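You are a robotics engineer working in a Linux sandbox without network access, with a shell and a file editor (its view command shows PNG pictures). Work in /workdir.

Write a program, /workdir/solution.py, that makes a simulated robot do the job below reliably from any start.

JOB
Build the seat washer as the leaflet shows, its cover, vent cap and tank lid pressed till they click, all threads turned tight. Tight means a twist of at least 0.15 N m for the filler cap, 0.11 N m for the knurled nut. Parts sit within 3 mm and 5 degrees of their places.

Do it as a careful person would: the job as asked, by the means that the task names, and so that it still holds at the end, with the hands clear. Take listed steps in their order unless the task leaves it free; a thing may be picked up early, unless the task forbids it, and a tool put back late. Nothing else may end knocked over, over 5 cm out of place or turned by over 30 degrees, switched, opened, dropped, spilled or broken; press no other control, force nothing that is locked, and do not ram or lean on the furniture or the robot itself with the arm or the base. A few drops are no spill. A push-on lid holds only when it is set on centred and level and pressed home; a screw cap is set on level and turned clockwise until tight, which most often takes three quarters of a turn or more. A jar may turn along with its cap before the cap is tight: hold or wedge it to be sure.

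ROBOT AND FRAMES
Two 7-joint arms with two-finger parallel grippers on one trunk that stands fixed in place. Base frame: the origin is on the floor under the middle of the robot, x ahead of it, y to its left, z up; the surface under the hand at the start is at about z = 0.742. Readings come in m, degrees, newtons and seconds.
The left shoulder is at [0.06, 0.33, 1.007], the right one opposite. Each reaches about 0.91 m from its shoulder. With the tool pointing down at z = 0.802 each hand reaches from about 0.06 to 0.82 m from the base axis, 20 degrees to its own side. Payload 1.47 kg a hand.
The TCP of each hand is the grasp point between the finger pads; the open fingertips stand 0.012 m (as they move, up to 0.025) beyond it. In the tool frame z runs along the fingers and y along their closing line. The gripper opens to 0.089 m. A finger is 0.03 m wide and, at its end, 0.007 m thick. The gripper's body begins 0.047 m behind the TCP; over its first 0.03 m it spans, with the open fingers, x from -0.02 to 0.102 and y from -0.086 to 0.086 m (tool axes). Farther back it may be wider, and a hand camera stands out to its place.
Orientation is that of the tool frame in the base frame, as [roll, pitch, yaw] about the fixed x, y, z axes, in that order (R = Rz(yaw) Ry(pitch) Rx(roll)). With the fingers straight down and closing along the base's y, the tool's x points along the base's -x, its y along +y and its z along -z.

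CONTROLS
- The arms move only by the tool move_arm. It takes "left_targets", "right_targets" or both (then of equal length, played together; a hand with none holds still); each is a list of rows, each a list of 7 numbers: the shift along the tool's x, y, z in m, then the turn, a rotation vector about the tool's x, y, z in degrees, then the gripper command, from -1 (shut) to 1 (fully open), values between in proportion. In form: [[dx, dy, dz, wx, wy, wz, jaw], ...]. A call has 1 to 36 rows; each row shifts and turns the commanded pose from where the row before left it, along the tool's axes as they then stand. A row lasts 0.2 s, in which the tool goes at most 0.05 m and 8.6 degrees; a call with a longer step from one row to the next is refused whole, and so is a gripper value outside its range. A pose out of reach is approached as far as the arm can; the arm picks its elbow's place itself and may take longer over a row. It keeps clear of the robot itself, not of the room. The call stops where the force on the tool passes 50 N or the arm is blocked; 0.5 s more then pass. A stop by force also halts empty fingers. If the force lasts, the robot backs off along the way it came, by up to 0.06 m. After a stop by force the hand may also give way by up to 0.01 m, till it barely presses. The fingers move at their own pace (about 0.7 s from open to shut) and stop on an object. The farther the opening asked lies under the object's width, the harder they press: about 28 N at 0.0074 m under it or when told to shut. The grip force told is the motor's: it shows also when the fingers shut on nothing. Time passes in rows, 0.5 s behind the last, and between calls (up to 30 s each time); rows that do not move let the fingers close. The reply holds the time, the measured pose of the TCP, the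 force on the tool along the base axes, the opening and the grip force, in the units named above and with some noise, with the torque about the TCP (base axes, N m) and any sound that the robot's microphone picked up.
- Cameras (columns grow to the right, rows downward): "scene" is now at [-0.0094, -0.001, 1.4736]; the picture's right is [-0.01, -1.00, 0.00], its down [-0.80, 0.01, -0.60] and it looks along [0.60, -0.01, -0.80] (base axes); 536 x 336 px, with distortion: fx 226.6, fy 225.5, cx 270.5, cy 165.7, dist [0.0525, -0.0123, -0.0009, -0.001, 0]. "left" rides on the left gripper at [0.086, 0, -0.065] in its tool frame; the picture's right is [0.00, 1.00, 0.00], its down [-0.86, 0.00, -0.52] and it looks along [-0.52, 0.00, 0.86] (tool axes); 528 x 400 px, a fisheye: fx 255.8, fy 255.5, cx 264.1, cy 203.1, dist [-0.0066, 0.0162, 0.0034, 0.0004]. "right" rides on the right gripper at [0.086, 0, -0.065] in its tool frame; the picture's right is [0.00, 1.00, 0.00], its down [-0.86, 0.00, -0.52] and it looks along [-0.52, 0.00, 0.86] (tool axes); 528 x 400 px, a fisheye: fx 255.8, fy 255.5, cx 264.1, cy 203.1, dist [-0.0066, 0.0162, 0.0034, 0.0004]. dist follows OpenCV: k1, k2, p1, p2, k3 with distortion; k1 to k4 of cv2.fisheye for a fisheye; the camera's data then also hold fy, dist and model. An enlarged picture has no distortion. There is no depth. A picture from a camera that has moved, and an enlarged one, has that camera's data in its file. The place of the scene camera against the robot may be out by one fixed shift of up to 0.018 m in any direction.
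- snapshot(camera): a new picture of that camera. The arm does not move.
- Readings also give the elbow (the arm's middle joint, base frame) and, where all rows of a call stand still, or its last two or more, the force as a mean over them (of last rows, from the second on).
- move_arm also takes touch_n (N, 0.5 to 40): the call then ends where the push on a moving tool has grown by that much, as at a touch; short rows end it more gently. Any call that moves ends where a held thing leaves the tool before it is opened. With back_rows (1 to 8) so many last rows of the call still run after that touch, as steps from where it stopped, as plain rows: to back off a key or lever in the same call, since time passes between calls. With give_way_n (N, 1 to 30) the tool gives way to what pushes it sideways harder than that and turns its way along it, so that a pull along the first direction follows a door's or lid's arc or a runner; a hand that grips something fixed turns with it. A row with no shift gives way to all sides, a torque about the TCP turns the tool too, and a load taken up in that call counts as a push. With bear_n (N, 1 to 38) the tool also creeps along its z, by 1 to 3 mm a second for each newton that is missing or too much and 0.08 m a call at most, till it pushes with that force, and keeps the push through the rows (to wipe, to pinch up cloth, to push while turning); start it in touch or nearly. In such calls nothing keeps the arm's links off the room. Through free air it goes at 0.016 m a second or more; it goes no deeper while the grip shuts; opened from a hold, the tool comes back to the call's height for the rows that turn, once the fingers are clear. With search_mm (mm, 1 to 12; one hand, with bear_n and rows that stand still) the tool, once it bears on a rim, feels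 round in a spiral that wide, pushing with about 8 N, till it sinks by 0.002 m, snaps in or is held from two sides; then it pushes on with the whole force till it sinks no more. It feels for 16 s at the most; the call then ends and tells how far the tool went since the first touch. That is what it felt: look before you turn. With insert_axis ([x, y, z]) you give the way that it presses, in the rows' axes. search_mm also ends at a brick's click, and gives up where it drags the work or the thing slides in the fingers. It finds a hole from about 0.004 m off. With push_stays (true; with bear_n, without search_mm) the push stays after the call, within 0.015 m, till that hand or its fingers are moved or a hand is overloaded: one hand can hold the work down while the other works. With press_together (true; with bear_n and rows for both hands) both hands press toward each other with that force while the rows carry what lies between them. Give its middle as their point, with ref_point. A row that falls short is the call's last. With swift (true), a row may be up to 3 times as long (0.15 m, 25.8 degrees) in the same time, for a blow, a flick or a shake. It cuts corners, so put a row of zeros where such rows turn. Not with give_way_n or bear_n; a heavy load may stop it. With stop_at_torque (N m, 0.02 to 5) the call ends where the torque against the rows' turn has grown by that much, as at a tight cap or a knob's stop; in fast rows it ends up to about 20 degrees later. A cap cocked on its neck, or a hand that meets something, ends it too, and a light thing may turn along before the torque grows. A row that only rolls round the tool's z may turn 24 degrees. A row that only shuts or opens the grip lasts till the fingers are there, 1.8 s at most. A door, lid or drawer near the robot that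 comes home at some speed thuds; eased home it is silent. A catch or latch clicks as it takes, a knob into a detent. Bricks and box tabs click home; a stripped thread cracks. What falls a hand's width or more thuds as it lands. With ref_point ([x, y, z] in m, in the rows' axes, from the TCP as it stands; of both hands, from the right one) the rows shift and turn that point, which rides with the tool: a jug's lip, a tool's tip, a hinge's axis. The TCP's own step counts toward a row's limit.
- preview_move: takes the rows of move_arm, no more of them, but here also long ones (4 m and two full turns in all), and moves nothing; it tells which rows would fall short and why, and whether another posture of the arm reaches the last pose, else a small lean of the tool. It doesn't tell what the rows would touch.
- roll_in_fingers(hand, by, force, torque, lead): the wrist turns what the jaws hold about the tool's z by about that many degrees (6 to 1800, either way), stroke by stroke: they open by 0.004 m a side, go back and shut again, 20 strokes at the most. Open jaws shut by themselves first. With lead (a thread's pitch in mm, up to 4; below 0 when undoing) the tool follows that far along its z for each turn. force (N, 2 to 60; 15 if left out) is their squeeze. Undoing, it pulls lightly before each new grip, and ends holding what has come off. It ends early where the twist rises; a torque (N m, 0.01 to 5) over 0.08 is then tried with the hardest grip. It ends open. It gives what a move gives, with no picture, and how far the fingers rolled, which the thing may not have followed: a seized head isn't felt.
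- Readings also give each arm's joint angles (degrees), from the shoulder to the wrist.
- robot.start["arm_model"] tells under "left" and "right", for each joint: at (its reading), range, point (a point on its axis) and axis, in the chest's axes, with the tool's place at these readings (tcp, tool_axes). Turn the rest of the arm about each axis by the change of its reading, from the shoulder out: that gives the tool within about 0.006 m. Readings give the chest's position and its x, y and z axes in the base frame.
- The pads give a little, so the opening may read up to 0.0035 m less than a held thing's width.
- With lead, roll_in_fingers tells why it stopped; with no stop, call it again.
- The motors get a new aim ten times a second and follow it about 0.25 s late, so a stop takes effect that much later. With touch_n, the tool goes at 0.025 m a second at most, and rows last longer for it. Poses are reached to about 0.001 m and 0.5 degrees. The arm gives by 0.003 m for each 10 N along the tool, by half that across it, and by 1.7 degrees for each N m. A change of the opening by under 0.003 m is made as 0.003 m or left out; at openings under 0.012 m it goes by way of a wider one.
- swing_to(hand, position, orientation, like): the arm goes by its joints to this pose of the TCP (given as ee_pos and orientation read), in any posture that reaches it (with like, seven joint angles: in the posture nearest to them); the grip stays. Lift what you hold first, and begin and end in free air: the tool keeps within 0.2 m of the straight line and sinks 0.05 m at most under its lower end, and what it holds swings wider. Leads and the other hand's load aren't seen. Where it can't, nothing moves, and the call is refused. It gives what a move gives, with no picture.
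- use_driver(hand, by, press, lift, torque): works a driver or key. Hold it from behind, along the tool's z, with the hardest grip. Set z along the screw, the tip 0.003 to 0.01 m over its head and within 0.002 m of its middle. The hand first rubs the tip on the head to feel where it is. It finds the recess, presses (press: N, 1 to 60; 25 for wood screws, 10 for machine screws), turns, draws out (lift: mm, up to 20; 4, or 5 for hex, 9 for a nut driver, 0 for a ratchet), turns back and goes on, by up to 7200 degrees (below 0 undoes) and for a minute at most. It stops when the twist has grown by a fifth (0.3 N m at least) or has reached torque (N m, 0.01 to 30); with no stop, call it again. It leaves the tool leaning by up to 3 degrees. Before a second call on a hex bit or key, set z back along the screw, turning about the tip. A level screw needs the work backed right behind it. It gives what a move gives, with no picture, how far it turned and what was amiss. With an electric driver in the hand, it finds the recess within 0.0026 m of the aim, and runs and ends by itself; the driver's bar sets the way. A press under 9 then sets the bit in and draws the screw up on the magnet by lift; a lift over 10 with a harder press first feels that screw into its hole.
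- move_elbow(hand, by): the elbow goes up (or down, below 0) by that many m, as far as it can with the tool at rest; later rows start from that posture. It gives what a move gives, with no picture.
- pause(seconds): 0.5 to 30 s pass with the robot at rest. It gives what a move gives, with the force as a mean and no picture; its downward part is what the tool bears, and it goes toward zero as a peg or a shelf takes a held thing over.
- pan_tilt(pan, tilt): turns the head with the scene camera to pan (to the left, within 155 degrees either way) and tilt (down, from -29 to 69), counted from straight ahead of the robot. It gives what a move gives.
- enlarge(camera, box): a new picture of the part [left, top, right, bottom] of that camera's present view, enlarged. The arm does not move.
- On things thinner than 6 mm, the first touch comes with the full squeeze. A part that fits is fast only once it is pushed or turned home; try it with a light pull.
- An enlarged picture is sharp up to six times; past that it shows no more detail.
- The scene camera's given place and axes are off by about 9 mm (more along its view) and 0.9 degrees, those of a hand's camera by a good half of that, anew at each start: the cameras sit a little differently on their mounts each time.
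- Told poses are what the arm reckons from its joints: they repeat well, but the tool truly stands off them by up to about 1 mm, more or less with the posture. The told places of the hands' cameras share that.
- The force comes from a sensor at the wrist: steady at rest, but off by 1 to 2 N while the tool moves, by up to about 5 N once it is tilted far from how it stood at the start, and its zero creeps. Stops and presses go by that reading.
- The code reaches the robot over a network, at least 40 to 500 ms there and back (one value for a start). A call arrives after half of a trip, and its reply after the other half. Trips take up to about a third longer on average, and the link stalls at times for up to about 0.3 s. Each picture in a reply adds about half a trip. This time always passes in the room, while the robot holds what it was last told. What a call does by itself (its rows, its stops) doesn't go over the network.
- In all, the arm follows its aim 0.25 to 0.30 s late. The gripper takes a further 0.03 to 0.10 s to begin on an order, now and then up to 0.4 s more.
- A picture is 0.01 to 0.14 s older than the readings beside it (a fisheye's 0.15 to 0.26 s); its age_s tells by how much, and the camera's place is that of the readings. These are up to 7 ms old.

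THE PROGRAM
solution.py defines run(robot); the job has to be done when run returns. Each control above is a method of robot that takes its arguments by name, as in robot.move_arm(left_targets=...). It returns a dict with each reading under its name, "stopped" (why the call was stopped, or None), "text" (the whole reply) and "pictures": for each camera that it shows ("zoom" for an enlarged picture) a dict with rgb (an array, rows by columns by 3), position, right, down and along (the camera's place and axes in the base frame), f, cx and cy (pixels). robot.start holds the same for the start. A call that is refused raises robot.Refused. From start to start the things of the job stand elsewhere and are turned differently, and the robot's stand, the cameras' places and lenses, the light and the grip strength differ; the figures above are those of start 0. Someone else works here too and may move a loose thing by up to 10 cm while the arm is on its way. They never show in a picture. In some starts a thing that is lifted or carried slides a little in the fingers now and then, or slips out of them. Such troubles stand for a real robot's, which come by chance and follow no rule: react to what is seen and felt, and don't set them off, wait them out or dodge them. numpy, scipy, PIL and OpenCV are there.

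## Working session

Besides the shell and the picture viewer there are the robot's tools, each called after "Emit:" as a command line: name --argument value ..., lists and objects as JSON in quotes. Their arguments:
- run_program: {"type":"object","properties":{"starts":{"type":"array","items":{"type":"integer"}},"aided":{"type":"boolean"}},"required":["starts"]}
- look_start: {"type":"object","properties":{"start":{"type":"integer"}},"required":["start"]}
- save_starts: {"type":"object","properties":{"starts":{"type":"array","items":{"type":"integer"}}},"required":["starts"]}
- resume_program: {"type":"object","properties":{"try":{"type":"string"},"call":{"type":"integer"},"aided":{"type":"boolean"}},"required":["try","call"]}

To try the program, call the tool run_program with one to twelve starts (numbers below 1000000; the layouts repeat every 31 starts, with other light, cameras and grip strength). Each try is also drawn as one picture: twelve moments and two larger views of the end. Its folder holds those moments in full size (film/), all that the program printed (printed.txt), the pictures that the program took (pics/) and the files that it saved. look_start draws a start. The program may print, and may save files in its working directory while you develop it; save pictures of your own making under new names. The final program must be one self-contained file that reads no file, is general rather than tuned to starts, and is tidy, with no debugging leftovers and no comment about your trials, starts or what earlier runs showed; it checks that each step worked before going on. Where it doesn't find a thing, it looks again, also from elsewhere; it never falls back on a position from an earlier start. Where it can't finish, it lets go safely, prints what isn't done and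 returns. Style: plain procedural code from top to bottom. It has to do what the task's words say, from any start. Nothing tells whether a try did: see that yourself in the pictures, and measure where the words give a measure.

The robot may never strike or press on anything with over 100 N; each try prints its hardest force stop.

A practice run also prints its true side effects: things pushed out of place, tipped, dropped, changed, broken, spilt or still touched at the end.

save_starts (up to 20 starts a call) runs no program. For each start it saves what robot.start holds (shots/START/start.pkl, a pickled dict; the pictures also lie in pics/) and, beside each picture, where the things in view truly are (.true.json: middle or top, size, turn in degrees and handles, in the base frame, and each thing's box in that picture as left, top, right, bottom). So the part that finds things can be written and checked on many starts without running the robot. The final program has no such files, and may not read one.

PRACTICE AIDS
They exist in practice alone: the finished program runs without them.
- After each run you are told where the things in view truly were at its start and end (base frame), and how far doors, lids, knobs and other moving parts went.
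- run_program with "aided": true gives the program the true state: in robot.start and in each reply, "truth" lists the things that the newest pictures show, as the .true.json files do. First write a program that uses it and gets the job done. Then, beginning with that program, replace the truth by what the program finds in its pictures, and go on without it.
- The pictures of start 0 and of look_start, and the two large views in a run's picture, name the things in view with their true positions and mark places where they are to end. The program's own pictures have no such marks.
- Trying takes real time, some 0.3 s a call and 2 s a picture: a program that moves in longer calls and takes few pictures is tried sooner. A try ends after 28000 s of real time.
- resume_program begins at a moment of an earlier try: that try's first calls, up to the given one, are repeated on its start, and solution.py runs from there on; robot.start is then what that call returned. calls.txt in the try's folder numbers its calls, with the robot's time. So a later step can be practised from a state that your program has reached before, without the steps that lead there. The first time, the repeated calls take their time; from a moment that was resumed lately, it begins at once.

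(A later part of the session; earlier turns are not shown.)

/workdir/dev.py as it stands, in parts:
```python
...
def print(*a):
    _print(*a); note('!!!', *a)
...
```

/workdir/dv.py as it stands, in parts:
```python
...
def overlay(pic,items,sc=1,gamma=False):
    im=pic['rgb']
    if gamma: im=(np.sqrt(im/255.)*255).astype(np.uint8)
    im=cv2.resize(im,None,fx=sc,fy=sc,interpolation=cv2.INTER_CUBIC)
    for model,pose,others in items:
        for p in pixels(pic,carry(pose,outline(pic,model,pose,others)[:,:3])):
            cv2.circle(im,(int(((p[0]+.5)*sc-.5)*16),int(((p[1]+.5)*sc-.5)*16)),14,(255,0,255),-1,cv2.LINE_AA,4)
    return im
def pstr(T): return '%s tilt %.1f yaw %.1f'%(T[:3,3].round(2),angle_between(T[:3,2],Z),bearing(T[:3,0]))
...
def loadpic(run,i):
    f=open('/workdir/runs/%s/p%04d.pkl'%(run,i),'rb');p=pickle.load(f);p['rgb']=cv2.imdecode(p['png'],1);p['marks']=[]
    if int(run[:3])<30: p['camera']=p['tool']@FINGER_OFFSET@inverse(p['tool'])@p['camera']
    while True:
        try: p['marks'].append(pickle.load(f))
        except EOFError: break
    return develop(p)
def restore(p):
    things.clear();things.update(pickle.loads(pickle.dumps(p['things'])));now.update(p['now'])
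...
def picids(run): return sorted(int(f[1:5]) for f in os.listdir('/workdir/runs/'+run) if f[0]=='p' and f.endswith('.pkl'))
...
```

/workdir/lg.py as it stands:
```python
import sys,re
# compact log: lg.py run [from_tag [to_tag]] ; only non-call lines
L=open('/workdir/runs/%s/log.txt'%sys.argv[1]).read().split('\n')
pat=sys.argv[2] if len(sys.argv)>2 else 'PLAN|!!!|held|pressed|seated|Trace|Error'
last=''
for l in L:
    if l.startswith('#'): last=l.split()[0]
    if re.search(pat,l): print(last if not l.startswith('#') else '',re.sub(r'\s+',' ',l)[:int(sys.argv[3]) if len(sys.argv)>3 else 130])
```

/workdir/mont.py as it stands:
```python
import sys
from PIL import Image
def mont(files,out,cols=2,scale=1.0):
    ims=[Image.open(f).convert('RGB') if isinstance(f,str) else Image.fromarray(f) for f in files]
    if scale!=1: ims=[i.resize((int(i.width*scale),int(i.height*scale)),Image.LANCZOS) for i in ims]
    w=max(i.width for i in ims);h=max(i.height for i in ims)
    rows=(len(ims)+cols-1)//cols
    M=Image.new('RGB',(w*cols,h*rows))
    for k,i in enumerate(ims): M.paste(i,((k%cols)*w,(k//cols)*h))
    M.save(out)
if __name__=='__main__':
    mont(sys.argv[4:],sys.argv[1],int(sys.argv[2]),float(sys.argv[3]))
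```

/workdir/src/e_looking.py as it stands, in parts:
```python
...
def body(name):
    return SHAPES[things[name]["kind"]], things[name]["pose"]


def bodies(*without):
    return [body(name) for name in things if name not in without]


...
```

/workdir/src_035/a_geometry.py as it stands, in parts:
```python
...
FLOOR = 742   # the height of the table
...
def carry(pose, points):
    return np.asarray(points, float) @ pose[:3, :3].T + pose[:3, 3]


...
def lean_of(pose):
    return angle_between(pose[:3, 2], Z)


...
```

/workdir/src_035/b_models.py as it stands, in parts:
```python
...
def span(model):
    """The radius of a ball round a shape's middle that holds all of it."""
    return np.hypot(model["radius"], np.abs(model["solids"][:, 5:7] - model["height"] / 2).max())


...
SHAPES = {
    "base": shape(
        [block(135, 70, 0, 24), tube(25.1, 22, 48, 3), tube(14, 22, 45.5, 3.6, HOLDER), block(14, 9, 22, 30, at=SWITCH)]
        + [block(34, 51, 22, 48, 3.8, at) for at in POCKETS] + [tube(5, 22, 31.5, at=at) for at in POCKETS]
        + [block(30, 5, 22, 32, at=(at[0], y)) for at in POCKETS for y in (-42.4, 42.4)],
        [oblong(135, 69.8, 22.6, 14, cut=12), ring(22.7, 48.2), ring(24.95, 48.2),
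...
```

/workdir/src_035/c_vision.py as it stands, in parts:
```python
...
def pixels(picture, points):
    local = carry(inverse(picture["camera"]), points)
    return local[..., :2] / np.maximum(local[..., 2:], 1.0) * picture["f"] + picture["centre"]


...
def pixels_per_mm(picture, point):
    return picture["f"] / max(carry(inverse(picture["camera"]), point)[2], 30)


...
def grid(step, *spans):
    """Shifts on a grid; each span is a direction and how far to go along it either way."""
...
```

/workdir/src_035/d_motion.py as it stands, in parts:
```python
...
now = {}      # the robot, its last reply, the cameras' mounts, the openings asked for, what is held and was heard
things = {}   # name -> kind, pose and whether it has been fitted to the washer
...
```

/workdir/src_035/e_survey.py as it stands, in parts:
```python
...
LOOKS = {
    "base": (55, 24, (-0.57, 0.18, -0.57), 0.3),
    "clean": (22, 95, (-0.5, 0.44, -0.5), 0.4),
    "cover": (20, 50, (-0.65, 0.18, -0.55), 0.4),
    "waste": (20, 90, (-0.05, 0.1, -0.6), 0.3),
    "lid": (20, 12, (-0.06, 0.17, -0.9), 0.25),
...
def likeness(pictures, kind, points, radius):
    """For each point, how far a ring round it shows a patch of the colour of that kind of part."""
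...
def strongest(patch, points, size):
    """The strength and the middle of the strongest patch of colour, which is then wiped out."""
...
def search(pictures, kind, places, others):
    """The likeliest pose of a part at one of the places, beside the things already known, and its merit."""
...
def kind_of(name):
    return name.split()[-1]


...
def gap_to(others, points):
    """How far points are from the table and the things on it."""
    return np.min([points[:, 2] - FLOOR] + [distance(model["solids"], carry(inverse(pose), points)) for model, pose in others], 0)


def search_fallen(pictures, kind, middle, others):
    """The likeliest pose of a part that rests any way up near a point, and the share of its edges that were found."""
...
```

Emit:
run_program --starts '[62,63,64,66,68,69,71,73,74,15]' --aided true

```text
start 62: the program ran to its end; ended at 466 s after 231 calls; force stops 0; side effects: none; picture: runs/036_start62/film.png
truly, at the start (base frame, m): washer base middle [0.586, -0.073, 0.766], turned -87.0 degrees; tank seal middle [0.382, -0.011, 0.746], turned -57.0 degrees; tank seal middle [0.521, 0.136, 0.746], turned -7.0 degrees; clean tank middle [0.648, 0.149, 0.799], turned 78.0 degrees; strainer middle [0.7, 0.02, 0.753], turned -45.0 degrees; waste tank middle [0.664, -0.361, 0.79], turned 71.0 degrees; float middle [0.462, -0.286, 0.751], turned -85.0 degrees; motor boot middle [0.453, 0.106, 0.76], turned 82.0 degrees; motor middle [0.463, -0.093, 0.782], turned 117.0 degrees; impeller middle [0.462, 0.031, 0.748], turned 106.0 degrees; foam filter middle [0.396, -0.238, 0.751], turned -7.0 degrees; brush nozzle middle [0.39, -0.122, 0.786], turned 82.0 degrees; filler cap middle [0.594, 0.249, 0.754], turned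 -25.0 degrees; tank lid middle [0.54, -0.373, 0.756], turned -117.0 degrees; knurled nut middle [0.415, 0.21, 0.748], turned 31.0 degrees; motor cover middle [0.458, -0.165, 0.794], turned -95.0 degrees
truly, at the end (base frame, m): washer base middle [0.586, -0.073, 0.766], turned -87.0 degrees; tank seal middle [0.383, -0.011, 0.746], turned -43.0 degrees; tank seal middle [0.521, 0.136, 0.746], turned -7.0 degrees; clean tank middle [0.648, 0.149, 0.799], turned 78.0 degrees; strainer middle [0.732, -0.052, 0.756], turned -27.0 degrees; waste tank middle [0.664, -0.361, 0.79], turned 71.0 degrees; float middle [0.517, -0.269, 0.756], turned -24.0 degrees; motor boot middle [0.553, -0.042, 0.792], turned 88.0 degrees; motor middle [0.453, -0.096, 0.76], turned -95.0 degrees; impeller middle [0.462, 0.031, 0.748], turned 107.0 degrees; foam filter middle [0.406, -0.236, 0.751], turned -19.0 degrees; brush nozzle middle [0.494, -0.001, 0.763], turned 150.0 degrees; filler cap middle [0.524, 0.309, 0.752], turned 116.0 degrees; tank lid middle [0.54, -0.373, 0.756], turned -117.0 degrees; knurled nut middle [0.415, 0.21, 0.748], turned 31.0 degrees; motor cover middle [0.557, -0.154, 0.815], turned -130.0 degrees

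start 63: the program ran to its end; ended at 407 s after 233 calls; force stops 0; side effects: none; picture: runs/036_start63/film.png
truly, at the start (base frame, m): washer base middle [0.703, -0.045, 0.766], turned -93.0 degrees; tank seal middle [0.696, -0.26, 0.746], turned -46.0 degrees; tank seal middle [0.673, 0.212, 0.746], turned -150.0 degrees; clean tank middle [0.774, 0.243, 0.799], turned -34.0 degrees; strainer middle [0.492, 0.095, 0.753], turned -175.0 degrees; waste tank middle [0.794, -0.286, 0.79], turned -12.0 degrees; float middle [0.543, -0.001, 0.751], turned 13.0 degrees; motor boot middle [0.6, 0.252, 0.76], turned -29.0 degrees; motor middle [0.522, 0.21, 0.782], turned -3.0 degrees; impeller middle [0.555, 0.132, 0.748], turned 80.0 degrees; foam filter middle [0.461, -0.373, 0.751], turned 125.0 degrees; brush nozzle middle [0.642, -0.233, 0.786], turned -100.0 degrees; filler cap middle [0.743, 0.143, 0.754], turned -9.0 degrees; tank lid middle [0.655, -0.342, 0.756], turned -114.0 degrees; knurled nut middle [0.586, 0.05, 0.748], turned -87.0 degrees; motor cover middle [0.506, -0.13, 0.771], turned -52.0 degrees
truly, at the end (base frame, m): washer base middle [0.703, -0.045, 0.766], turned -93.0 degrees; tank seal middle [0.705, -0.122, 0.77], turned 9.0 degrees; tank seal middle [0.673, 0.212, 0.746], turned -150.0 degrees; clean tank middle [0.774, 0.243, 0.799], turned -34.0 degrees; strainer middle [0.575, -0.048, 0.756], turned 55.0 degrees; waste tank middle [0.794, -0.286, 0.79], turned -12.0 degrees; float middle [0.679, -0.141, 0.78], turned -167.0 degrees; motor boot middle [0.604, 0.247, 0.76], turned -29.0 degrees; motor middle [0.522, 0.21, 0.782], turned -3.0 degrees; impeller middle [0.556, 0.12, 0.748], turned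 85.0 degrees; foam filter middle [0.461, -0.373, 0.751], turned 125.0 degrees; brush nozzle middle [0.642, -0.233, 0.786], turned -100.0 degrees; filler cap middle [0.733, 0.11, 0.754], turned -89.0 degrees; tank lid middle [0.655, -0.336, 0.756], turned -113.0 degrees; knurled nut middle [0.592, 0.048, 0.748], turned -72.0 degrees; motor cover middle [0.5, -0.134, 0.77], turned -143.0 degrees

start 64: the program ran to its end; ended at 390 s after 243 calls; force stops 0; side effects: none; picture: runs/036_start64/film.png
truly, at the start (base frame, m): washer base middle [0.645, -0.09, 0.766], turned -90.0 degrees; tank seal middle [0.753, -0.149, 0.746], turned -122.0 degrees; tank seal middle [0.507, 0.052, 0.746], turned -47.0 degrees; clean tank middle [0.757, 0.236, 0.799], turned 122.0 degrees; strainer middle [0.443, 0.19, 0.753], turned -23.0 degrees; waste tank middle [0.671, -0.373, 0.79], turned 179.0 degrees; float middle [0.451, -0.39, 0.751], turned -82.0 degrees; motor boot middle [0.59, 0.094, 0.76], turned 91.0 degrees; motor middle [0.552, 0.179, 0.782], turned -123.0 degrees; impeller middle [0.768, -0.014, 0.748], turned 71.0 degrees; foam filter middle [0.512, -0.019, 0.751], turned 7.0 degrees; brush nozzle middle [0.528, -0.121, 0.786], turned -141.0 degrees; filler cap middle [0.7, 0.095, 0.754], turned -113.0 degrees; tank lid middle [0.551, -0.292, 0.756], turned -58.0 degrees; knurled nut middle [0.405, -0.227, 0.748], turned -130.0 degrees; motor cover middle [0.776, -0.292, 0.771], turned 54.0 degrees
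truly, at the end (base frame, m): washer base middle [0.645, -0.09, 0.766], turned -90.0 degrees; tank seal middle [0.753, -0.149, 0.746], turned -122.0 degrees; tank seal middle [0.507, 0.052, 0.746], turned -47.0 degrees; clean tank middle [0.812, 0.106, 0.788], turned 89.0 degrees; strainer middle [0.443, 0.19, 0.753], turned -23.0 degrees; waste tank middle [0.55, -0.406, 0.771], turned 40.0 degrees; float middle [0.525, -0.312, 0.751], turned -73.0 degrees; motor boot middle [0.59, 0.094, 0.76], turned 91.0 degrees; motor middle [0.552, 0.179, 0.782], turned -123.0 degrees; impeller middle [0.693, -0.059, 0.774], turned 71.0 degrees; foam filter middle [0.627, -0.201, 0.788], turned -10.0 degrees; brush nozzle middle [0.533, -0.122, 0.786], turned -140.0 degrees; filler cap middle [0.686, 0.217, 0.763], turned -50.0 degrees; tank lid middle [0.636, -0.182, 0.805], turned -70.0 degrees; knurled nut middle [0.409, -0.207, 0.748], turned -108.0 degrees; motor cover middle [0.776, -0.292, 0.771], turned 54.0 degrees

start 66: the program ran to its end; ended at 359 s after 229 calls; force stops 0; side effects: none; picture: runs/036_start66/film.png
truly, at the start (base frame, m): washer base middle [0.645, -0.04, 0.766], turned -90.0 degrees; tank seal middle [0.755, 0.02, 0.746], turned 50.0 degrees; tank seal middle [0.721, 0.158, 0.746], turned -119.0 degrees; clean tank middle [0.478, 0.303, 0.799], turned -112.0 degrees; strainer middle [0.661, 0.133, 0.753], turned -41.0 degrees; waste tank middle [0.778, -0.291, 0.79], turned -111.0 degrees; float middle [0.59, -0.225, 0.751], turned 144.0 degrees; motor boot middle [0.57, 0.191, 0.76], turned -127.0 degrees; motor middle [0.541, 0.041, 0.782], turned -100.0 degrees; impeller middle [0.478, 0.038, 0.748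], turned 166.0 degrees; foam filter middle [0.512, -0.076, 0.751], turned 139.0 degrees; brush nozzle middle [0.757, -0.136, 0.786], turned -107.0 degrees; filler cap middle [0.726, 0.239, 0.754], turned 103.0 degrees; tank lid middle [0.599, -0.304, 0.756], turned -107.0 degrees; knurled nut middle [0.459, 0.16, 0.748], turned -23.0 degrees; motor cover middle [0.477, -0.171, 0.771], turned -165.0 degrees
truly, at the end (base frame, m): washer base middle [0.645, -0.04, 0.766], turned -90.0 degrees; tank seal middle [0.755, 0.02, 0.746], turned 50.0 degrees; tank seal middle [0.668, 0.088, 0.794], turned -103.0 degrees; clean tank middle [0.517, 0.397, 0.769], turned -116.0 degrees; strainer middle [0.661, 0.133, 0.753], turned -41.0 degrees; waste tank middle [0.778, -0.291, 0.79], turned -111.0 degrees; float middle [0.608, -0.244, 0.756], turned 153.0 degrees; motor boot middle [0.57, 0.191, 0.76], turned -127.0 degrees; motor middle [0.549, 0.039, 0.782], turned -104.0 degrees; impeller middle [0.478, 0.038, 0.748], turned 165.0 degrees; foam filter middle [0.651, -0.128, 0.781], turned 121.0 degrees; brush nozzle middle [0.737, -0.151, 0.761], turned -45.0 degrees; filler cap middle [0.708, 0.188, 0.754], turned 112.0 degrees; tank lid middle [0.599, -0.304, 0.756], turned -105.0 degrees; knurled nut middle [0.459, 0.16, 0.748], turned -23.0 degrees; motor cover middle [0.477, -0.171, 0.771], turned -165.0 degrees

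start 68: the program ran to its end; ended at 407 s after 234 calls; force stops 0; side effects: sw cover on the floor; picture: runs/036_start68/film.png
truly, at the start (base frame, m): washer base middle [0.678, 0.074, 0.766], turned -92.0 degrees; tank seal middle [0.505, 0.205, 0.746], turned -68.0 degrees; tank seal middle [0.621, 0.274, 0.746], turned -178.0 degrees; clean tank middle [0.706, 0.325, 0.799], turned 60.0 degrees; strainer middle [0.545, 0.256, 0.753], turned -97.0 degrees; waste tank middle [0.821, -0.208, 0.79], turned 93.0 degrees; float middle [0.535, 0.07, 0.751], turned -8.0 degrees; motor boot middle [0.507, 0.138, 0.76], turned 111.0 degrees; motor middle [0.517, 0.32, 0.782], turned 86.0 degrees; impeller middle [0.541, 0.384, 0.748], turned -103.0 degrees; foam filter middle [0.56, -0.063, 0.751], turned 176.0 degrees; brush nozzle middle [0.811, -0.087, 0.786], turned -179.0 degrees; filler cap middle [0.802, 0.234, 0.754], turned -9.0 degrees; tank lid middle [0.667, -0.18, 0.756], turned 167.0 degrees; knurled nut middle [0.493, -0.1, 0.748], turned 122.0 degrees; motor cover middle [0.484, 0.007, 0.771], turned 179.0 degrees
truly, at the end (base frame, m): washer base middle [0.678, 0.074, 0.766], turned -92.0 degrees; tank seal middle [0.505, 0.205, 0.746], turned -68.0 degrees; tank seal middle [0.621, 0.274, 0.746], turned -178.0 degrees; clean tank middle [0.602, 0.323, 0.788], turned 124.0 degrees; strainer middle [0.545, 0.256, 0.753], turned -97.0 degrees; waste tank middle [0.825, -0.106, 0.79], turned 87.0 degrees; float middle [0.575, 0.004, 0.751], turned 92.0 degrees; motor boot middle [0.507, 0.138, 0.76], turned 111.0 degrees; motor middle [0.55, 0.37, 0.76], turned 150.0 degrees; impeller middle [0.651, 0.102, 0.788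], turned 100.0 degrees; foam filter middle [0.56, -0.063, 0.751], turned 176.0 degrees; brush nozzle middle [0.801, -0.024, 0.752], turned 154.0 degrees; filler cap middle [0.802, 0.234, 0.754], turned -9.0 degrees; tank lid middle [0.674, -0.174, 0.756], turned 168.0 degrees; knurled nut middle [0.5, -0.099, 0.748], turned 124.0 degrees; motor cover middle [0.98, 0.392, 0.029], turned -160.0 degrees

start 69: the program ran to its end; ended at 447 s after 247 calls; force stops 0; side effects: none; picture: runs/036_start69/film.png
truly, at the start (base frame, m): washer base middle [0.713, -0.088, 0.766], turned -92.0 degrees; tank seal middle [0.458, 0.179, 0.746], turned -38.0 degrees; tank seal middle [0.491, -0.047, 0.746], turned -127.0 degrees; clean tank middle [0.732, 0.108, 0.799], turned -97.0 degrees; strainer middle [0.531, 0.166, 0.753], turned 82.0 degrees; waste tank middle [0.805, -0.365, 0.79], turned 87.0 degrees; float middle [0.673, -0.286, 0.751], turned -151.0 degrees; motor boot middle [0.569, -0.072, 0.76], turned -132.0 degrees; motor middle [0.59, 0.161, 0.782], turned -19.0 degrees; impeller middle [0.496, -0.234, 0.748], turned -105.0 degrees; foam filter middle [0.574, -0.216, 0.751], turned -10.0 degrees; brush nozzle middle [0.812, -0.28, 0.786], turned -110.0 degrees; filler cap middle [0.824, 0.096, 0.754], turned 78.0 degrees; tank lid middle [0.668, -0.373, 0.756], turned -87.0 degrees; knurled nut middle [0.505, -0.134, 0.748], turned 2.0 degrees; motor cover middle [0.551, 0.028, 0.771], turned 25.0 degrees
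truly, at the end (base frame, m): washer base middle [0.713, -0.088, 0.766], turned -92.0 degrees; tank seal middle [0.458, 0.179, 0.746], turned -38.0 degrees; tank seal middle [0.503, -0.081, 0.746], turned 143.0 degrees; clean tank middle [0.747, 0.119, 0.799], turned -116.0 degrees; strainer middle [0.531, -0.042, 0.753], turned 123.0 degrees; waste tank middle [0.735, -0.055, 0.838], turned 87.0 degrees; float middle [0.74, -0.326, 0.756], turned 82.0 degrees; motor boot middle [0.569, -0.072, 0.76], turned -132.0 degrees; motor middle [0.676, 0.143, 0.76], turned -51.0 degrees; impeller middle [0.539, -0.202, 0.748], turned -105.0 degrees; foam filter middle [0.587, -0.288, 0.751], turned -12.0 degrees; brush nozzle middle [0.775, -0.237, 0.786], turned -111.0 degrees; filler cap middle [0.824, 0.096, 0.754], turned 78.0 degrees; tank lid middle [0.66, -0.304, 0.756], turned -79.0 degrees; knurled nut middle [0.49, -0.168, 0.748], turned -72.0 degrees; motor cover middle [0.551, 0.028, 0.771], turned 25.0 degrees

start 71: the program ran to its end; ended at 482 s after 232 calls; force stops 0; side effects: none; picture: runs/036_start71/film.png
truly, at the start (base frame, m): washer base middle [0.683, 0.057, 0.766], turned -89.0 degrees; tank seal middle [0.763, 0.334, 0.746], turned -25.0 degrees; tank seal middle [0.469, 0.214, 0.746], turned -154.0 degrees; clean tank middle [0.678, 0.329, 0.799], turned -83.0 degrees; strainer middle [0.796, 0.204, 0.753], turned 27.0 degrees; waste tank middle [0.74, -0.205, 0.79], turned 180.0 degrees; float middle [0.494, -0.133, 0.751], turned 13.0 degrees; motor boot middle [0.491, 0.083, 0.76], turned 174.0 degrees; motor middle [0.589, 0.343, 0.782], turned -83.0 degrees; impeller middle [0.816, 0.012, 0.748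], turned 99.0 degrees; foam filter middle [0.57, -0.124, 0.751], turned -106.0 degrees; brush nozzle middle [0.807, -0.129, 0.786], turned -67.0 degrees; filler cap middle [0.659, 0.248, 0.754], turned 44.0 degrees; tank lid middle [0.645, -0.261, 0.756], turned 12.0 degrees; knurled nut middle [0.571, 0.177, 0.748], turned 34.0 degrees; motor cover middle [0.524, -0.009, 0.771], turned -15.0 degrees
truly, at the end (base frame, m): washer base middle [0.683, 0.057, 0.766], turned -89.0 degrees; tank seal middle [0.763, 0.334, 0.746], turned -25.0 degrees; tank seal middle [0.469, 0.214, 0.746], turned -154.0 degrees; clean tank middle [0.678, 0.329, 0.799], turned -83.0 degrees; strainer middle [0.796, 0.204, 0.753], turned 27.0 degrees; waste tank middle [0.836, -0.216, 0.771], turned -18.0 degrees; float middle [0.497, -0.133, 0.751], turned 11.0 degrees; motor boot middle [0.493, 0.08, 0.76], turned 167.0 degrees; motor middle [0.648, 0.075, 0.8], turned -18.0 degrees; impeller middle [0.816, 0.012, 0.748], turned 99.0 degrees; foam filter middle [0.57, -0.124, 0.751], turned -106.0 degrees; brush nozzle middle [0.807, -0.129, 0.786], turned -67.0 degrees; filler cap middle [0.697, 0.139, 0.789], turned -8.0 degrees; tank lid middle [0.689, -0.021, 0.799], turned -13.0 degrees; knurled nut middle [0.602, 0.128, 0.754], turned 133.0 degrees; motor cover middle [0.552, -0.044, 0.771], turned -101.0 degrees

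start 73: the program ran to its end; ended at 483 s after 244 calls; force stops 0; side effects: none; picture: runs/036_start73/film.png
truly, at the start (base frame, m): washer base middle [0.648, 0.03, 0.766], turned -89.0 degrees; tank seal middle [0.768, 0.115, 0.746], turned -62.0 degrees; tank seal middle [0.441, 0.251, 0.746], turned 180.0 degrees; clean tank middle [0.732, 0.243, 0.799], turned -97.0 degrees; strainer middle [0.67, 0.331, 0.753], turned 131.0 degrees; waste tank middle [0.739, -0.266, 0.79], turned -37.0 degrees; float middle [0.436, -0.076, 0.751], turned -70.0 degrees; motor boot middle [0.603, 0.246, 0.76], turned -111.0 degrees; motor middle [0.431, 0.304, 0.782], turned -105.0 degrees; impeller middle [0.522, 0.085, 0.748], turned 130.0 degrees; foam filter middle [0.517, -0.214, 0.751], turned -99.0 degrees; brush nozzle middle [0.439, -0.138, 0.786], turned -140.0 degrees; filler cap middle [0.52, 0.163, 0.754], turned -160.0 degrees; tank lid middle [0.561, -0.326, 0.756], turned 101.0 degrees; knurled nut middle [0.514, -0.066, 0.748], turned -167.0 degrees; motor cover middle [0.424, 0.14, 0.771], turned -108.0 degrees
truly, at the end (base frame, m): washer base middle [0.648, 0.03, 0.766], turned -89.0 degrees; tank seal middle [0.768, 0.115, 0.746], turned -62.0 degrees; tank seal middle [0.441, 0.251, 0.746], turned 180.0 degrees; clean tank middle [0.68, 0.115, 0.819], turned -64.0 degrees; strainer middle [0.706, 0.284, 0.753], turned 130.0 degrees; waste tank middle [0.739, -0.266, 0.79], turned -37.0 degrees; float middle [0.536, -0.13, 0.751], turned 147.0 degrees; motor boot middle [0.612, 0.248, 0.763], turned -151.0 degrees; motor middle [0.432, 0.303, 0.782], turned -104.0 degrees; impeller middle [0.554, 0.101, 0.766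], turned 91.0 degrees; foam filter middle [0.517, -0.214, 0.751], turned -99.0 degrees; brush nozzle middle [0.439, -0.138, 0.786], turned -140.0 degrees; filler cap middle [0.52, 0.163, 0.754], turned -160.0 degrees; tank lid middle [0.565, -0.326, 0.756], turned 101.0 degrees; knurled nut middle [0.514, -0.066, 0.748], turned -167.0 degrees; motor cover middle [0.429, 0.137, 0.771], turned -19.0 degrees

start 74: the program ran to its end; ended at 378 s after 234 calls; force stops 0; side effects: none; picture: runs/036_start74/film.png
truly, at the start (base frame, m): washer base middle [0.667, -0.067, 0.766], turned 107.0 degrees; tank seal middle [0.436, 0.074, 0.746], turned -25.0 degrees; tank seal middle [0.606, 0.291, 0.746], turned -109.0 degrees; clean tank middle [0.709, 0.274, 0.799], turned 129.0 degrees; strainer middle [0.576, 0.148, 0.753], turned 42.0 degrees; waste tank middle [0.71, -0.32, 0.79], turned -90.0 degrees; motor boot middle [0.544, 0.242, 0.76], turned 64.0 degrees; motor middle [0.457, 0.255, 0.782], turned 5.0 degrees; impeller middle [0.464, 0.139, 0.748], turned -98.0 degrees; foam filter middle [0.515, -0.194, 0.751], turned -91.0 degrees; brush nozzle middle [0.431, -0.213, 0.786], turned 88.0 degrees; filler cap middle [0.725, 0.171, 0.754], turned -9.0 degrees; tank lid middle [0.554, -0.323, 0.756], turned 101.0 degrees; knurled nut middle [0.754, -0.256, 0.748], turned 112.0 degrees; motor cover middle [0.508, -0.036, 0.771], turned -85.0 degrees; vent cap middle [0.447, -0.321, 0.753], turned -161.0 degrees
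truly, at the end (base frame, m): washer base middle [0.667, -0.067, 0.766], turned 107.0 degrees; tank seal middle [0.555, 0.001, 0.746], turned -37.0 degrees; tank seal middle [0.606, 0.291, 0.746], turned -109.0 degrees; clean tank middle [0.805, -0.201, 0.788], turned -46.0 degrees; strainer middle [0.563, 0.143, 0.756], turned 8.0 degrees; waste tank middle [0.71, -0.32, 0.79], turned -90.0 degrees; float middle [0.804, -0.366, 0.751], turned 42.0 degrees; motor boot middle [0.563, 0.185, 0.76], turned 70.0 degrees; motor middle [0.589, 0.083, 0.764], turned 44.0 degrees; impeller middle [0.464, 0.139, 0.748], turned -98.0 degrees; foam filter middle [0.559, -0.151, 0.751], turned -101.0 degrees; brush nozzle middle [0.431, -0.212, 0.786], turned 89.0 degrees; filler cap middle [0.728, 0.139, 0.763], turned -43.0 degrees; tank lid middle [0.554, -0.323, 0.756], turned 101.0 degrees; knurled nut middle [0.755, -0.254, 0.748], turned 122.0 degrees; motor cover middle [0.508, -0.036, 0.771], turned -85.0 degrees

start 15: the program ran to its end; ended at 392 s after 233 calls; force stops 0; side effects: none; picture: runs/036_start15/film.png
truly, at the start (base frame, m): washer base middle [0.62, 0.082, 0.766], turned -91.0 degrees; tank seal middle [0.381, 0.168, 0.746], turned -31.0 degrees; tank seal middle [0.591, 0.268, 0.746], turned -23.0 degrees; clean tank middle [0.571, 0.38, 0.799], turned 96.0 degrees; strainer middle [0.398, 0.098, 0.753], turned -34.0 degrees; waste tank middle [0.66, -0.22, 0.79], turned -90.0 degrees; float middle [0.477, -0.079, 0.751], turned 54.0 degrees; motor boot middle [0.426, 0.257, 0.76], turned -114.0 degrees; motor middle [0.697, 0.255, 0.782], turned 99.0 degrees; impeller middle [0.477, 0.107, 0.748], turned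 111.0 degrees; foam filter middle [0.405, -0.11, 0.751], turned -43.0 degrees; brush nozzle middle [0.703, -0.148, 0.786], turned -64.0 degrees; filler cap middle [0.415, 0.329, 0.754], turned -67.0 degrees; tank lid middle [0.534, -0.184, 0.756], turned 58.0 degrees; knurled nut middle [0.451, 0.191, 0.748], turned -66.0 degrees; motor cover middle [0.47, 0.007, 0.771], turned 150.0 degrees
truly, at the end (base frame, m): washer base middle [0.62, 0.082, 0.766], turned -91.0 degrees; tank seal middle [0.403, 0.161, 0.746], turned -27.0 degrees; tank seal middle [0.591, 0.268, 0.746], turned -23.0 degrees; clean tank middle [0.594, 0.056, 0.818], turned -111.0 degrees; strainer middle [0.398, 0.098, 0.753], turned -34.0 degrees; waste tank middle [0.732, 0.058, 0.786], turned -5.0 degrees; float middle [0.421, -0.145, 0.756], turned -101.0 degrees; motor boot middle [0.426, 0.257, 0.76], turned -114.0 degrees; motor middle [0.697, 0.255, 0.782], turned 99.0 degrees; impeller middle [0.486, 0.111, 0.748], turned 114.0 degrees; foam filter middle [0.456, -0.086, 0.751], turned -37.0 degrees; brush nozzle middle [0.703, -0.148, 0.786], turned -64.0 degrees; filler cap middle [0.523, 0.248, 0.754], turned -62.0 degrees; tank lid middle [0.539, -0.181, 0.756], turned 55.0 degrees; knurled nut middle [0.539, 0.193, 0.752], turned -35.0 degrees; motor cover middle [0.479, 0.022, 0.771], turned 60.0 degrees
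```

```bash
cd /workdir
grep -h "^DROP\|^!!!\|Error" runs/036*/log.txt | python3 -c "
import sys,collections
d=collections.defaultdict(list)
for l in sys.stdin:
    if not l.startswith('DROP'): print(l.strip());continue
    f=l.split('|');n=f[0][5:].strip();t=eval(f[3]);last=eval(f[2])
    d[n].append('-' if not t else '%d/%d(%d)'%(t[1],t[0][2]*1000,((t[0][0]*1000-last[0])**2+(t[0][1]*1000-last[1])**2)**.5))
for n in d: print(n,' '.join(d[n]))
"
```

```text
!!! cover something has been moved
!!! foam something has been moved
!!! foam it isn't where it was
!!! vent something has been moved
!!! clean something has been moved
!!! impeller something has been moved
impeller 0/748(110) 0/748(104) 4/774(56) 0/748(125) 131/788(38) 0/748(121) 90/766(92)
clean 107/818(29) 92/788(256) 90/769(209) 90/788(152) 90/819(91) 89/788(118)
waste 99/786(105) 95/778(191) 0/790(94) 0/838(63) 90/771(189)
cap 0/754(37) 180/752(117) 180/754(128) 90/763(215) 0/754(112) 132/789(20) 90/763(132)
float 90/756(254) 90/756(166) 90/780(18) 0/751(54) 90/756(168) 0/751(163) 90/756(171) 0/751(132) 180/751(130)
nut 90/752(85) 0/748(113) 180/748(116) 0/748(117) 180/748(201) 107/754(107) 0/748(123)
foam 0/751(102) 0/751(113) 138/787(19) 19/781(10) 0/751(97)
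first seal 0/746(2) 0/746(129) 180/770(127) 0/794(41) 180/746(104) 0/746(93)
lid 0/756(115) 0/756(126) 47/805(8) 0/756(133) 0/756(124) 0/756(140) 26/799(130) 4/756(122)
boot 65/792(130) 0/760(129) 0/760(113) 91/763(128) 0/760(109)
strainer 72/756(170) 72/756(68) 180/753(189) 180/753(135) 72/756(163)
motor 90/760(147) 0/782(97) 90/760(164) 90/760(106) 61/800(38) 0/782(129) 83/764(53)
nozzle 75/763(54) 0/786(116) 78/761(138) 0/786(86) 0/786(115)
cover 110/815(84) 90/29(531) 90/771(165) 90/771(133)
vent - - - -
```

```bash
cd /workdir && for r in runs/035*; do echo -n "${r#runs/035_start}: "; python3 - $r <<'EOF'
import sys,re
L=open(sys.argv[1]+'/log.txt').read().split('\n');o=[]
for i,l in enumerate(L):
    m=re.search(r'eased (.*?) (None|d\[.*?\])',l)
    if m and 'seal' not in m[1]:
        pr=[re.search(r'd\[(.*?)\]',x)[1].split()[2] for x in L[i:i+7] if 'pressed' in x]
        o.append('%s %s %s'%(m[1],re.sub(r'\s+',' ',m[2]),pr))
print('; '.join(o))
EOF
done; for r in runs/035*; do python3 lg.py ${r#runs/} "seated" 100; done | python3 -c "
import sys,re,numpy as np,collections
D=collections.defaultdict(list)
for l in sys.stdin:
    m=re.search(r'seated (.*?) ([\d.]+) d\[(.*?)\] r\[(.*?)\]',l)
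    D[m[1].split()[-1]].append([float(m[2]),np.hypot(*np.array(m[3].split(),float)[:2]),float(m[3].split()[2]),np.linalg.norm(np.array(m[4].split(),float))])
for k,v in D.items():
    v=np.array(v);print(k,len(v),'share min %.2f med %.2f | xy med %.1f max %.1f | z %.1f..%.1f | ang med %.1f max %.1f'%(v[:,0].min(),np.median(v[:,0]),np.median(v[:,1]),v[:,1].max(),v[:,2].min(),v[:,2].max(),np.median(v[:,3]),v[:,3].max()))
"
```

```text
10: boot d[0. 0. 0.] ['-2.33']; foam d[0. 0. 0.] ['0.77']
11: 
12: 
13: boot d[0. 0. 0.] ['-1.17']; foam d[0. 0. 0.] ['1.22']
14: boot d[0. 0. 0.] ['-1.94']; foam d[0. 0. 0.] ['1.13']
31: boot d[0. 0. 0.] ['-1.3']; foam d[0. 0. 0.] ['0.48']
32: boot d[0. 0. 0.] ['-3.05']; foam d[0. 0. 0.] ['-0.04']
34: boot d[1.28 0.22 0. ] ['-1.96']
36: boot d[ 0.29 -1.47 0. ] ['-2.4']; foam d[0. 0. 0.] ['0.83']
37: 
39: boot d[0. 0. 0.] ['-2.42']; foam d[0. 0. 0.] ['1.14']
40: boot d[0. 0. 0.] ['-2.53']
seal 19 share min 0.68 med 0.87 | xy med 0.4 max 2.0 | z 0.4..5.0 | ang med 0.7 max 23.8
boot 9 share min 0.64 med 0.94 | xy med 0.5 max 0.6 | z -1.0..0.4 | ang med 0.2 max 0.5
motor 8 share min 0.89 med 0.94 | xy med 1.1 max 1.3 | z 0.3..1.4 | ang med 0.5 max 0.9
impeller 9 share min 0.79 med 0.86 | xy med 1.9 max 4.1 | z 0.1..1.3 | ang med 1.3 max 1.7
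nut 30 share min 0.72 med 0.88 | xy med 0.9 max 6.9 | z 0.3..7.6 | ang med 0.7 max 5.7
cover 14 share min 0.64 med 0.74 | xy med 0.5 max 1.1 | z 1.3..3.0 | ang med 0.2 max 0.6
foam 7 share min 0.89 med 0.93 | xy med 1.0 max 1.5 | z 1.1..2.6 | ang med 0.2 max 0.6
vent 14 share min 0.78 med 0.96 | xy med 0.8 max 0.9 | z 1.9..3.0 | ang med 0.4 max 0.6
clean 7 share min 0.83 med 0.88 | xy med 0.7 max 1.3 | z -0.6..0.8 | ang med 0.5 max 1.1
strainer 7 share min 0.87 med 0.95 | xy med 1.0 max 1.7 | z 0.0..1.0 | ang med 0.8 max 1.8
cap 21 share min 0.72 med 0.89 | xy med 0.4 max 1.4 | z -0.6..9.4 | ang med 0.8 max 2.8
waste 7 share min 0.81 med 0.91 | xy med 1.1 max 1.3 | z -0.2..0.5 | ang med 0.4 max 0.4
float 7 share min 0.76 med 0.87 | xy med 1.2 max 1.9 | z 1.6..2.7 | ang med 0.5 max 1.2
lid 15 share min 0.71 med 0.79 | xy med 0.9 max 4.5 | z -0.8..3.3 | ang med 1.4 max 6.7
nozzle 8 share min 0.74 med 0.81 | xy med 2.4 max 4.1 | z -0.5..0.9 | ang med 1.8 max 2.8
```

```bash
cd /workdir && for r in runs/035* runs/036*; do echo -n "${r#runs/03}: "; sed '/checkpoint/q' $r/log.txt | grep "search" | awk '$4<0.45 {printf "%s/%s:%s ", $2,$3,$4}'; echo; done; cat > t24.py <<'EOF'
exec(open('dv.py').read())
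r='035_start12';ids=picids(r)[4:10];P=[loadpic(r,i) for i in ids]
st=pickle.load(open('runs/%s/state_first_seal.pkl'%r,'rb'));things.update(st['things']);now.update(st['now'])
print(pstr(things['nozzle']['pose']),[pstr(things[n]['pose']) for n in things if n in('stand','vent','motor')])
mont([overlay(p,[(*body(n),bodies(n)) for n in ('nozzle','stand') if n in things],1)[::-1,::-1] for p in P],'v.png',3,.8)
EOF
python3 t24.py
```

```text
5_start10: 
5_start11: 
5_start12: nozzle/6:0.31 nozzle/10:0.31 
5_start13: 
5_start14: stand/6:0.30 
5_start31: 
5_start32: 
5_start34: 
5_start36: seal/6:0.44 motor/6:0.43 
5_start37: 
5_start39: clean/6:0.43 cap/6:0.36 stand/6:0.30 
5_start40: stand/6:0.40 
6_start15: 
6_start62: seal/6:0.36 
6_start63: 
6_start64: boot/6:0.44 cap/6:0.34 cap/10:0.34 
6_start66: 
6_start68: 
6_start69: clean/6:0.41 
6_start71: 
6_start73: base/6:0.43 cap/6:0.34 cap/10:0.41 
6_start74: 
[395.81 291.53 742.  ] tilt 0.0 yaw 159.2 ['[ 447.07 -320.82  742.  ] tilt 0.0 yaw 0.0', '[458.19 255.94 742.  ] tilt 0.0 yaw 0.0', '[ 695.39 -235.19  742.  ] tilt 0.0 yaw 0.1']
```

View /workdir/v.png

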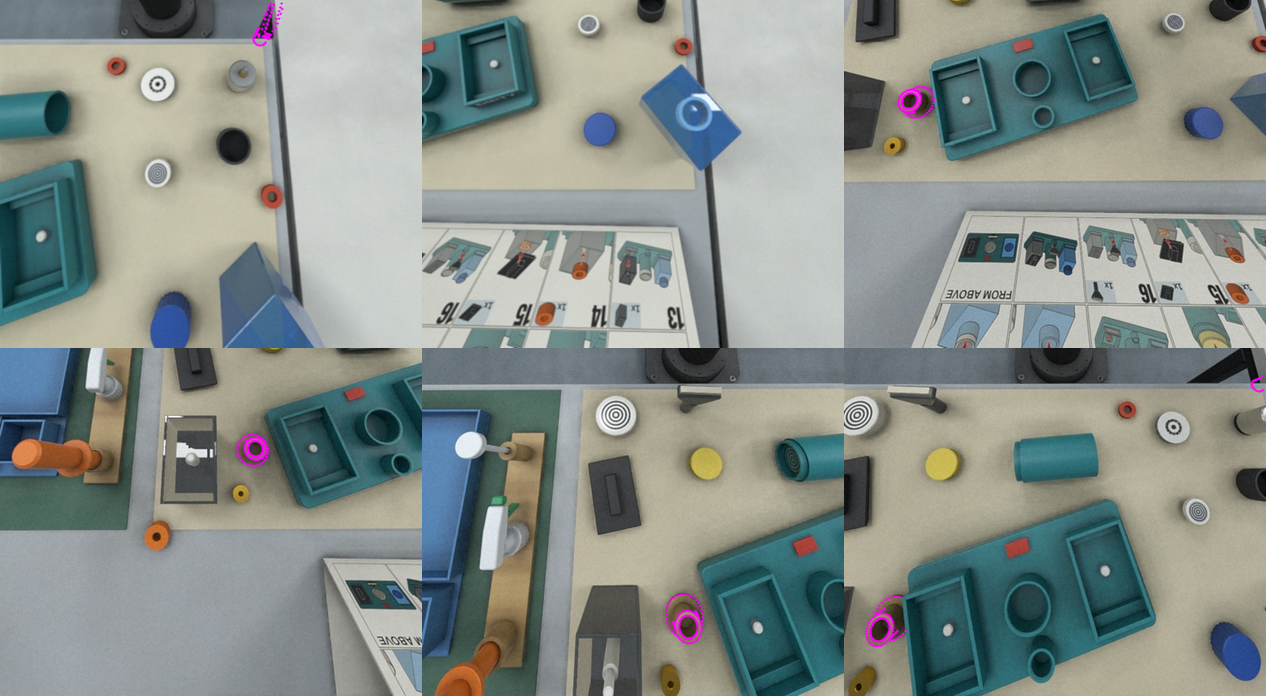

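```bash
cd /workdir && cat > drops.py <<'EOF'
exec(open('dv.py').read())
def samples():
    S=[]
    for f in sorted(glob.glob('runs/036*/log.txt')):
        for l in open(f):
            if l.startswith('DROP'):
                a=l.split('|');t=eval(a[3]);S.append(dict(run=f.split('/')[1],name=a[0][5:].strip(),ids=eval(a[1]),last=np.array(eval(a[2])),c=None if not t else np.array(t[0])*1000,tilt=t and t[1],yaw=t and t[2]))
    return S
def load(s):
    P=[loadpic(s['run'],i) for i in s['ids']];restore(P[-1]);return P[::2],P[1::2]
SYM=('seal','nut','foam','float')
def judge(s,pose):
    k=kind_of(s['name'])
    if pose is None: return False,'none'
    d=np.linalg.norm(carry(pose,Z*SHAPES[k]['height']/2)-s['c']);e=abs(lean_of(pose)-s['tilt'])
    if k in SYM: e=min(e,abs(180-lean_of(pose)-s['tilt']))
    return d<5 and e<8,'d%.0f t%.0f/%d'%(d,lean_of(pose),s['tilt'])
EOF
cat > t25.py <<'EOF'
exec(open('drops.py').read())
S=[s for s in samples() if s['c'] is not None and s['c'][2]>700];part=int(sys.argv[1])
for i,s in list(enumerate(S))[part::2]:
    W,C=load(s);k=kind_of(s['name']);others=bodies(s['name']);t=time.time()
    places=grid(5,(X,140),(Y,140))+(*(s['c'][:2]+(40,-30)),FLOOR)
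    points, size = (places[::2, None] + Z * np.arange(5, 170, 10)[:, None]).reshape(-1, 3), span(SHAPES[k])
    points = points[np.abs(gap_to(others, points) - size / 2 - 3) < size / 2]
    patch = likeness(W, k, points, 0.6 * LOOKS[k][0]);c=[strongest(patch,points,size) for _ in range(3)]
    ds=[np.linalg.norm(m-s['c']) for _,m in c];j=int(np.argmin(ds));t1=time.time()
    sh,pose=search_fallen(C,k,c[j][1] if ds[j]<size else s['c']+3,others);ok,txt=judge(s,pose)
    print(i,k,'rank%d st%.2f d%.0f'%(j,c[j][0],ds[j]),'OK' if ok else 'BAD','%.2f'%sh,txt,'z%d'%s['c'][2],'%.0f+%.0fs'%(t1-t,time.time()-t1),flush=True)
EOF
export OMP_NUM_THREADS=1 OPENBLAS_NUM_THREADS=1; (timeout 570 python3 t25.py 0 > o1.txt 2>&1 & timeout 570 python3 t25.py 1 > o2.txt 2>&1; wait); cat o1.txt o2.txt | sort -k2,2 -k1n | paste - - | column -t -s$'\t'
```

```text
bash: column: command not found
```

```bash
cd /workdir && cat o1.txt o2.txt | sort -k2,2 -k1n | sed 's/rank/r/; s/ st/ /' | paste - - 
```

```text
9 boot r0 0.36 d11 BAD 0.60 d2 t116/65 z792 0+17s	22 boot r0 0.71 d7 BAD 0.92 d2 t180/0 z760 0+17s
3 cap r0 0.83 d4 OK 0.87 d2 t1/0 z754 0+16s	10 cap r2 0.25 d12 OK 0.88 d2 t179/180 z752 0+14s
20 cap r2 0.20 d17 BAD 0.70 d2 t2/180 z754 0+15s	30 cap r0 0.69 d15 OK 0.61 d3 t88/90 z763 0+15s
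40 cap r0 0.70 d4 BAD 0.72 d2 t179/0 z754 0+14s	1 clean r0 0.58 d4 OK 0.74 d1 t108/107 z818 0+94s
16 cover r1 0.58 d13 OK 0.73 d2 t110/110 z815 0+17s	4 float r0 0.63 d6 OK 0.93 d1 t91/90 z756 0+15s
11 float r0 0.67 d10 OK 0.69 d3 t90/90 z756 0+13s	25 float r0 0.51 d5 OK 0.91 d2 t90/90 z780 0+14s
34 float r0 0.57 d9 OK 0.77 d2 t0/0 z751 0+13s	6 foam r0 0.74 d6 OK 0.87 d2 t180/0 z751 0+13s
17 foam r0 0.77 d6 OK 0.97 d2 t179/0 z751 0+12s	31 foam r0 0.66 d5 OK 0.77 d2 t138/138 z787 0+12s
0 impeller r0 0.61 d10 OK 0.85 d2 t1/0 z748 0+19s	21 impeller r0 0.57 d9 OK 0.87 d1 t1/0 z748 0+15s
26 impeller r0 0.64 d14 OK 0.62 d2 t6/4 z774 0+17s	8 lid r0 0.76 d16 OK 0.75 d3 t3/0 z756 0+55s
23 lid r0 0.78 d29 OK 0.72 d2 t2/0 z756 0+54s	32 lid r2 0.16 d15 OK 0.63 d2 t49/47 z805 0+53s
36 lid r0 0.73 d18 OK 0.73 d2 t2/0 z756 0+51s	14 motor r0 0.61 d49 BAD 0.42 d27 t165/90 z760 0+16s
38 motor r2 0.45 d7 OK 0.80 d0 t0/0 z782 0+13s	15 nozzle r2 0.61 d24 OK 0.77 d2 t75/75 z763 0+91s
27 nozzle r0 0.64 d142 OK 0.80 d2 t0/0 z786 0+84s	5 nut r0 0.61 d6 OK 0.73 d2 t85/90 z752 0+13s
24 nut r0 0.45 d4 OK 0.75 d3 t178/0 z748 0+13s	29 nut r0 0.29 d4 OK 0.77 d2 t179/180 z748 0+11s
7 seal r0 0.54 d6 OK 0.93 d2 t1/0 z746 0+13s	12 seal r0 0.48 d6 OK 0.91 d2 t1/0 z746 0+12s
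18 seal r0 0.32 d15 OK 0.82 d2 t2/180 z770 0+14s	13 rainer r2 st0.49 d56 OK 0.76 d4 t73/72 z756 0+13s
19 rainer r0 st0.62 d6 OK 0.67 d2 t73/72 z756 0+19s	2 waste r0 0.45 d16 BAD 0.79 d2 t81/99 z786 0+64s
28 waste r1 0.32 d24 OK 0.71 d2 t87/95 z778 0+66s	
```

```bash
cd /workdir && cat > t26.py <<'EOF'
exec(open('drops.py').read())
S=samples();ims=[]
for s in S:
    k=kind_of(s['name'])
    if (k in sys.argv[1].split(',') and (s['tilt'] is None or s['tilt']>30)) and (s['c'] is None or s['c'][2]>700):
        W,C=load(s);p=C[int(sys.argv[2])]
        if s['c'] is None: im=p['rgb']
        else:
            c=pixels(p,s['c']).astype(int);r=int(pixels_per_mm(p,s['c'])*span(SHAPES[k])*1.25);im=p['rgb'][max(c[1]-r,0):c[1]+r,max(c[0]-r,0):c[0]+r]
        im=cv2.resize((np.sqrt(im/255.)*255).astype(np.uint8)[::-1,::-1],(210,210),interpolation=cv2.INTER_CUBIC)
        cv2.putText(im,'%s %s'%(k,s['tilt']),(3,14),0,.45,(0,0,0));ims.append(im)
mont(ims,'v.png',7,1);print(len(ims))
EOF
python3 t26.py cap,strainer,impeller,vent,waste,clean,boot,lid,nozzle,motor 0
```

```text
35
```

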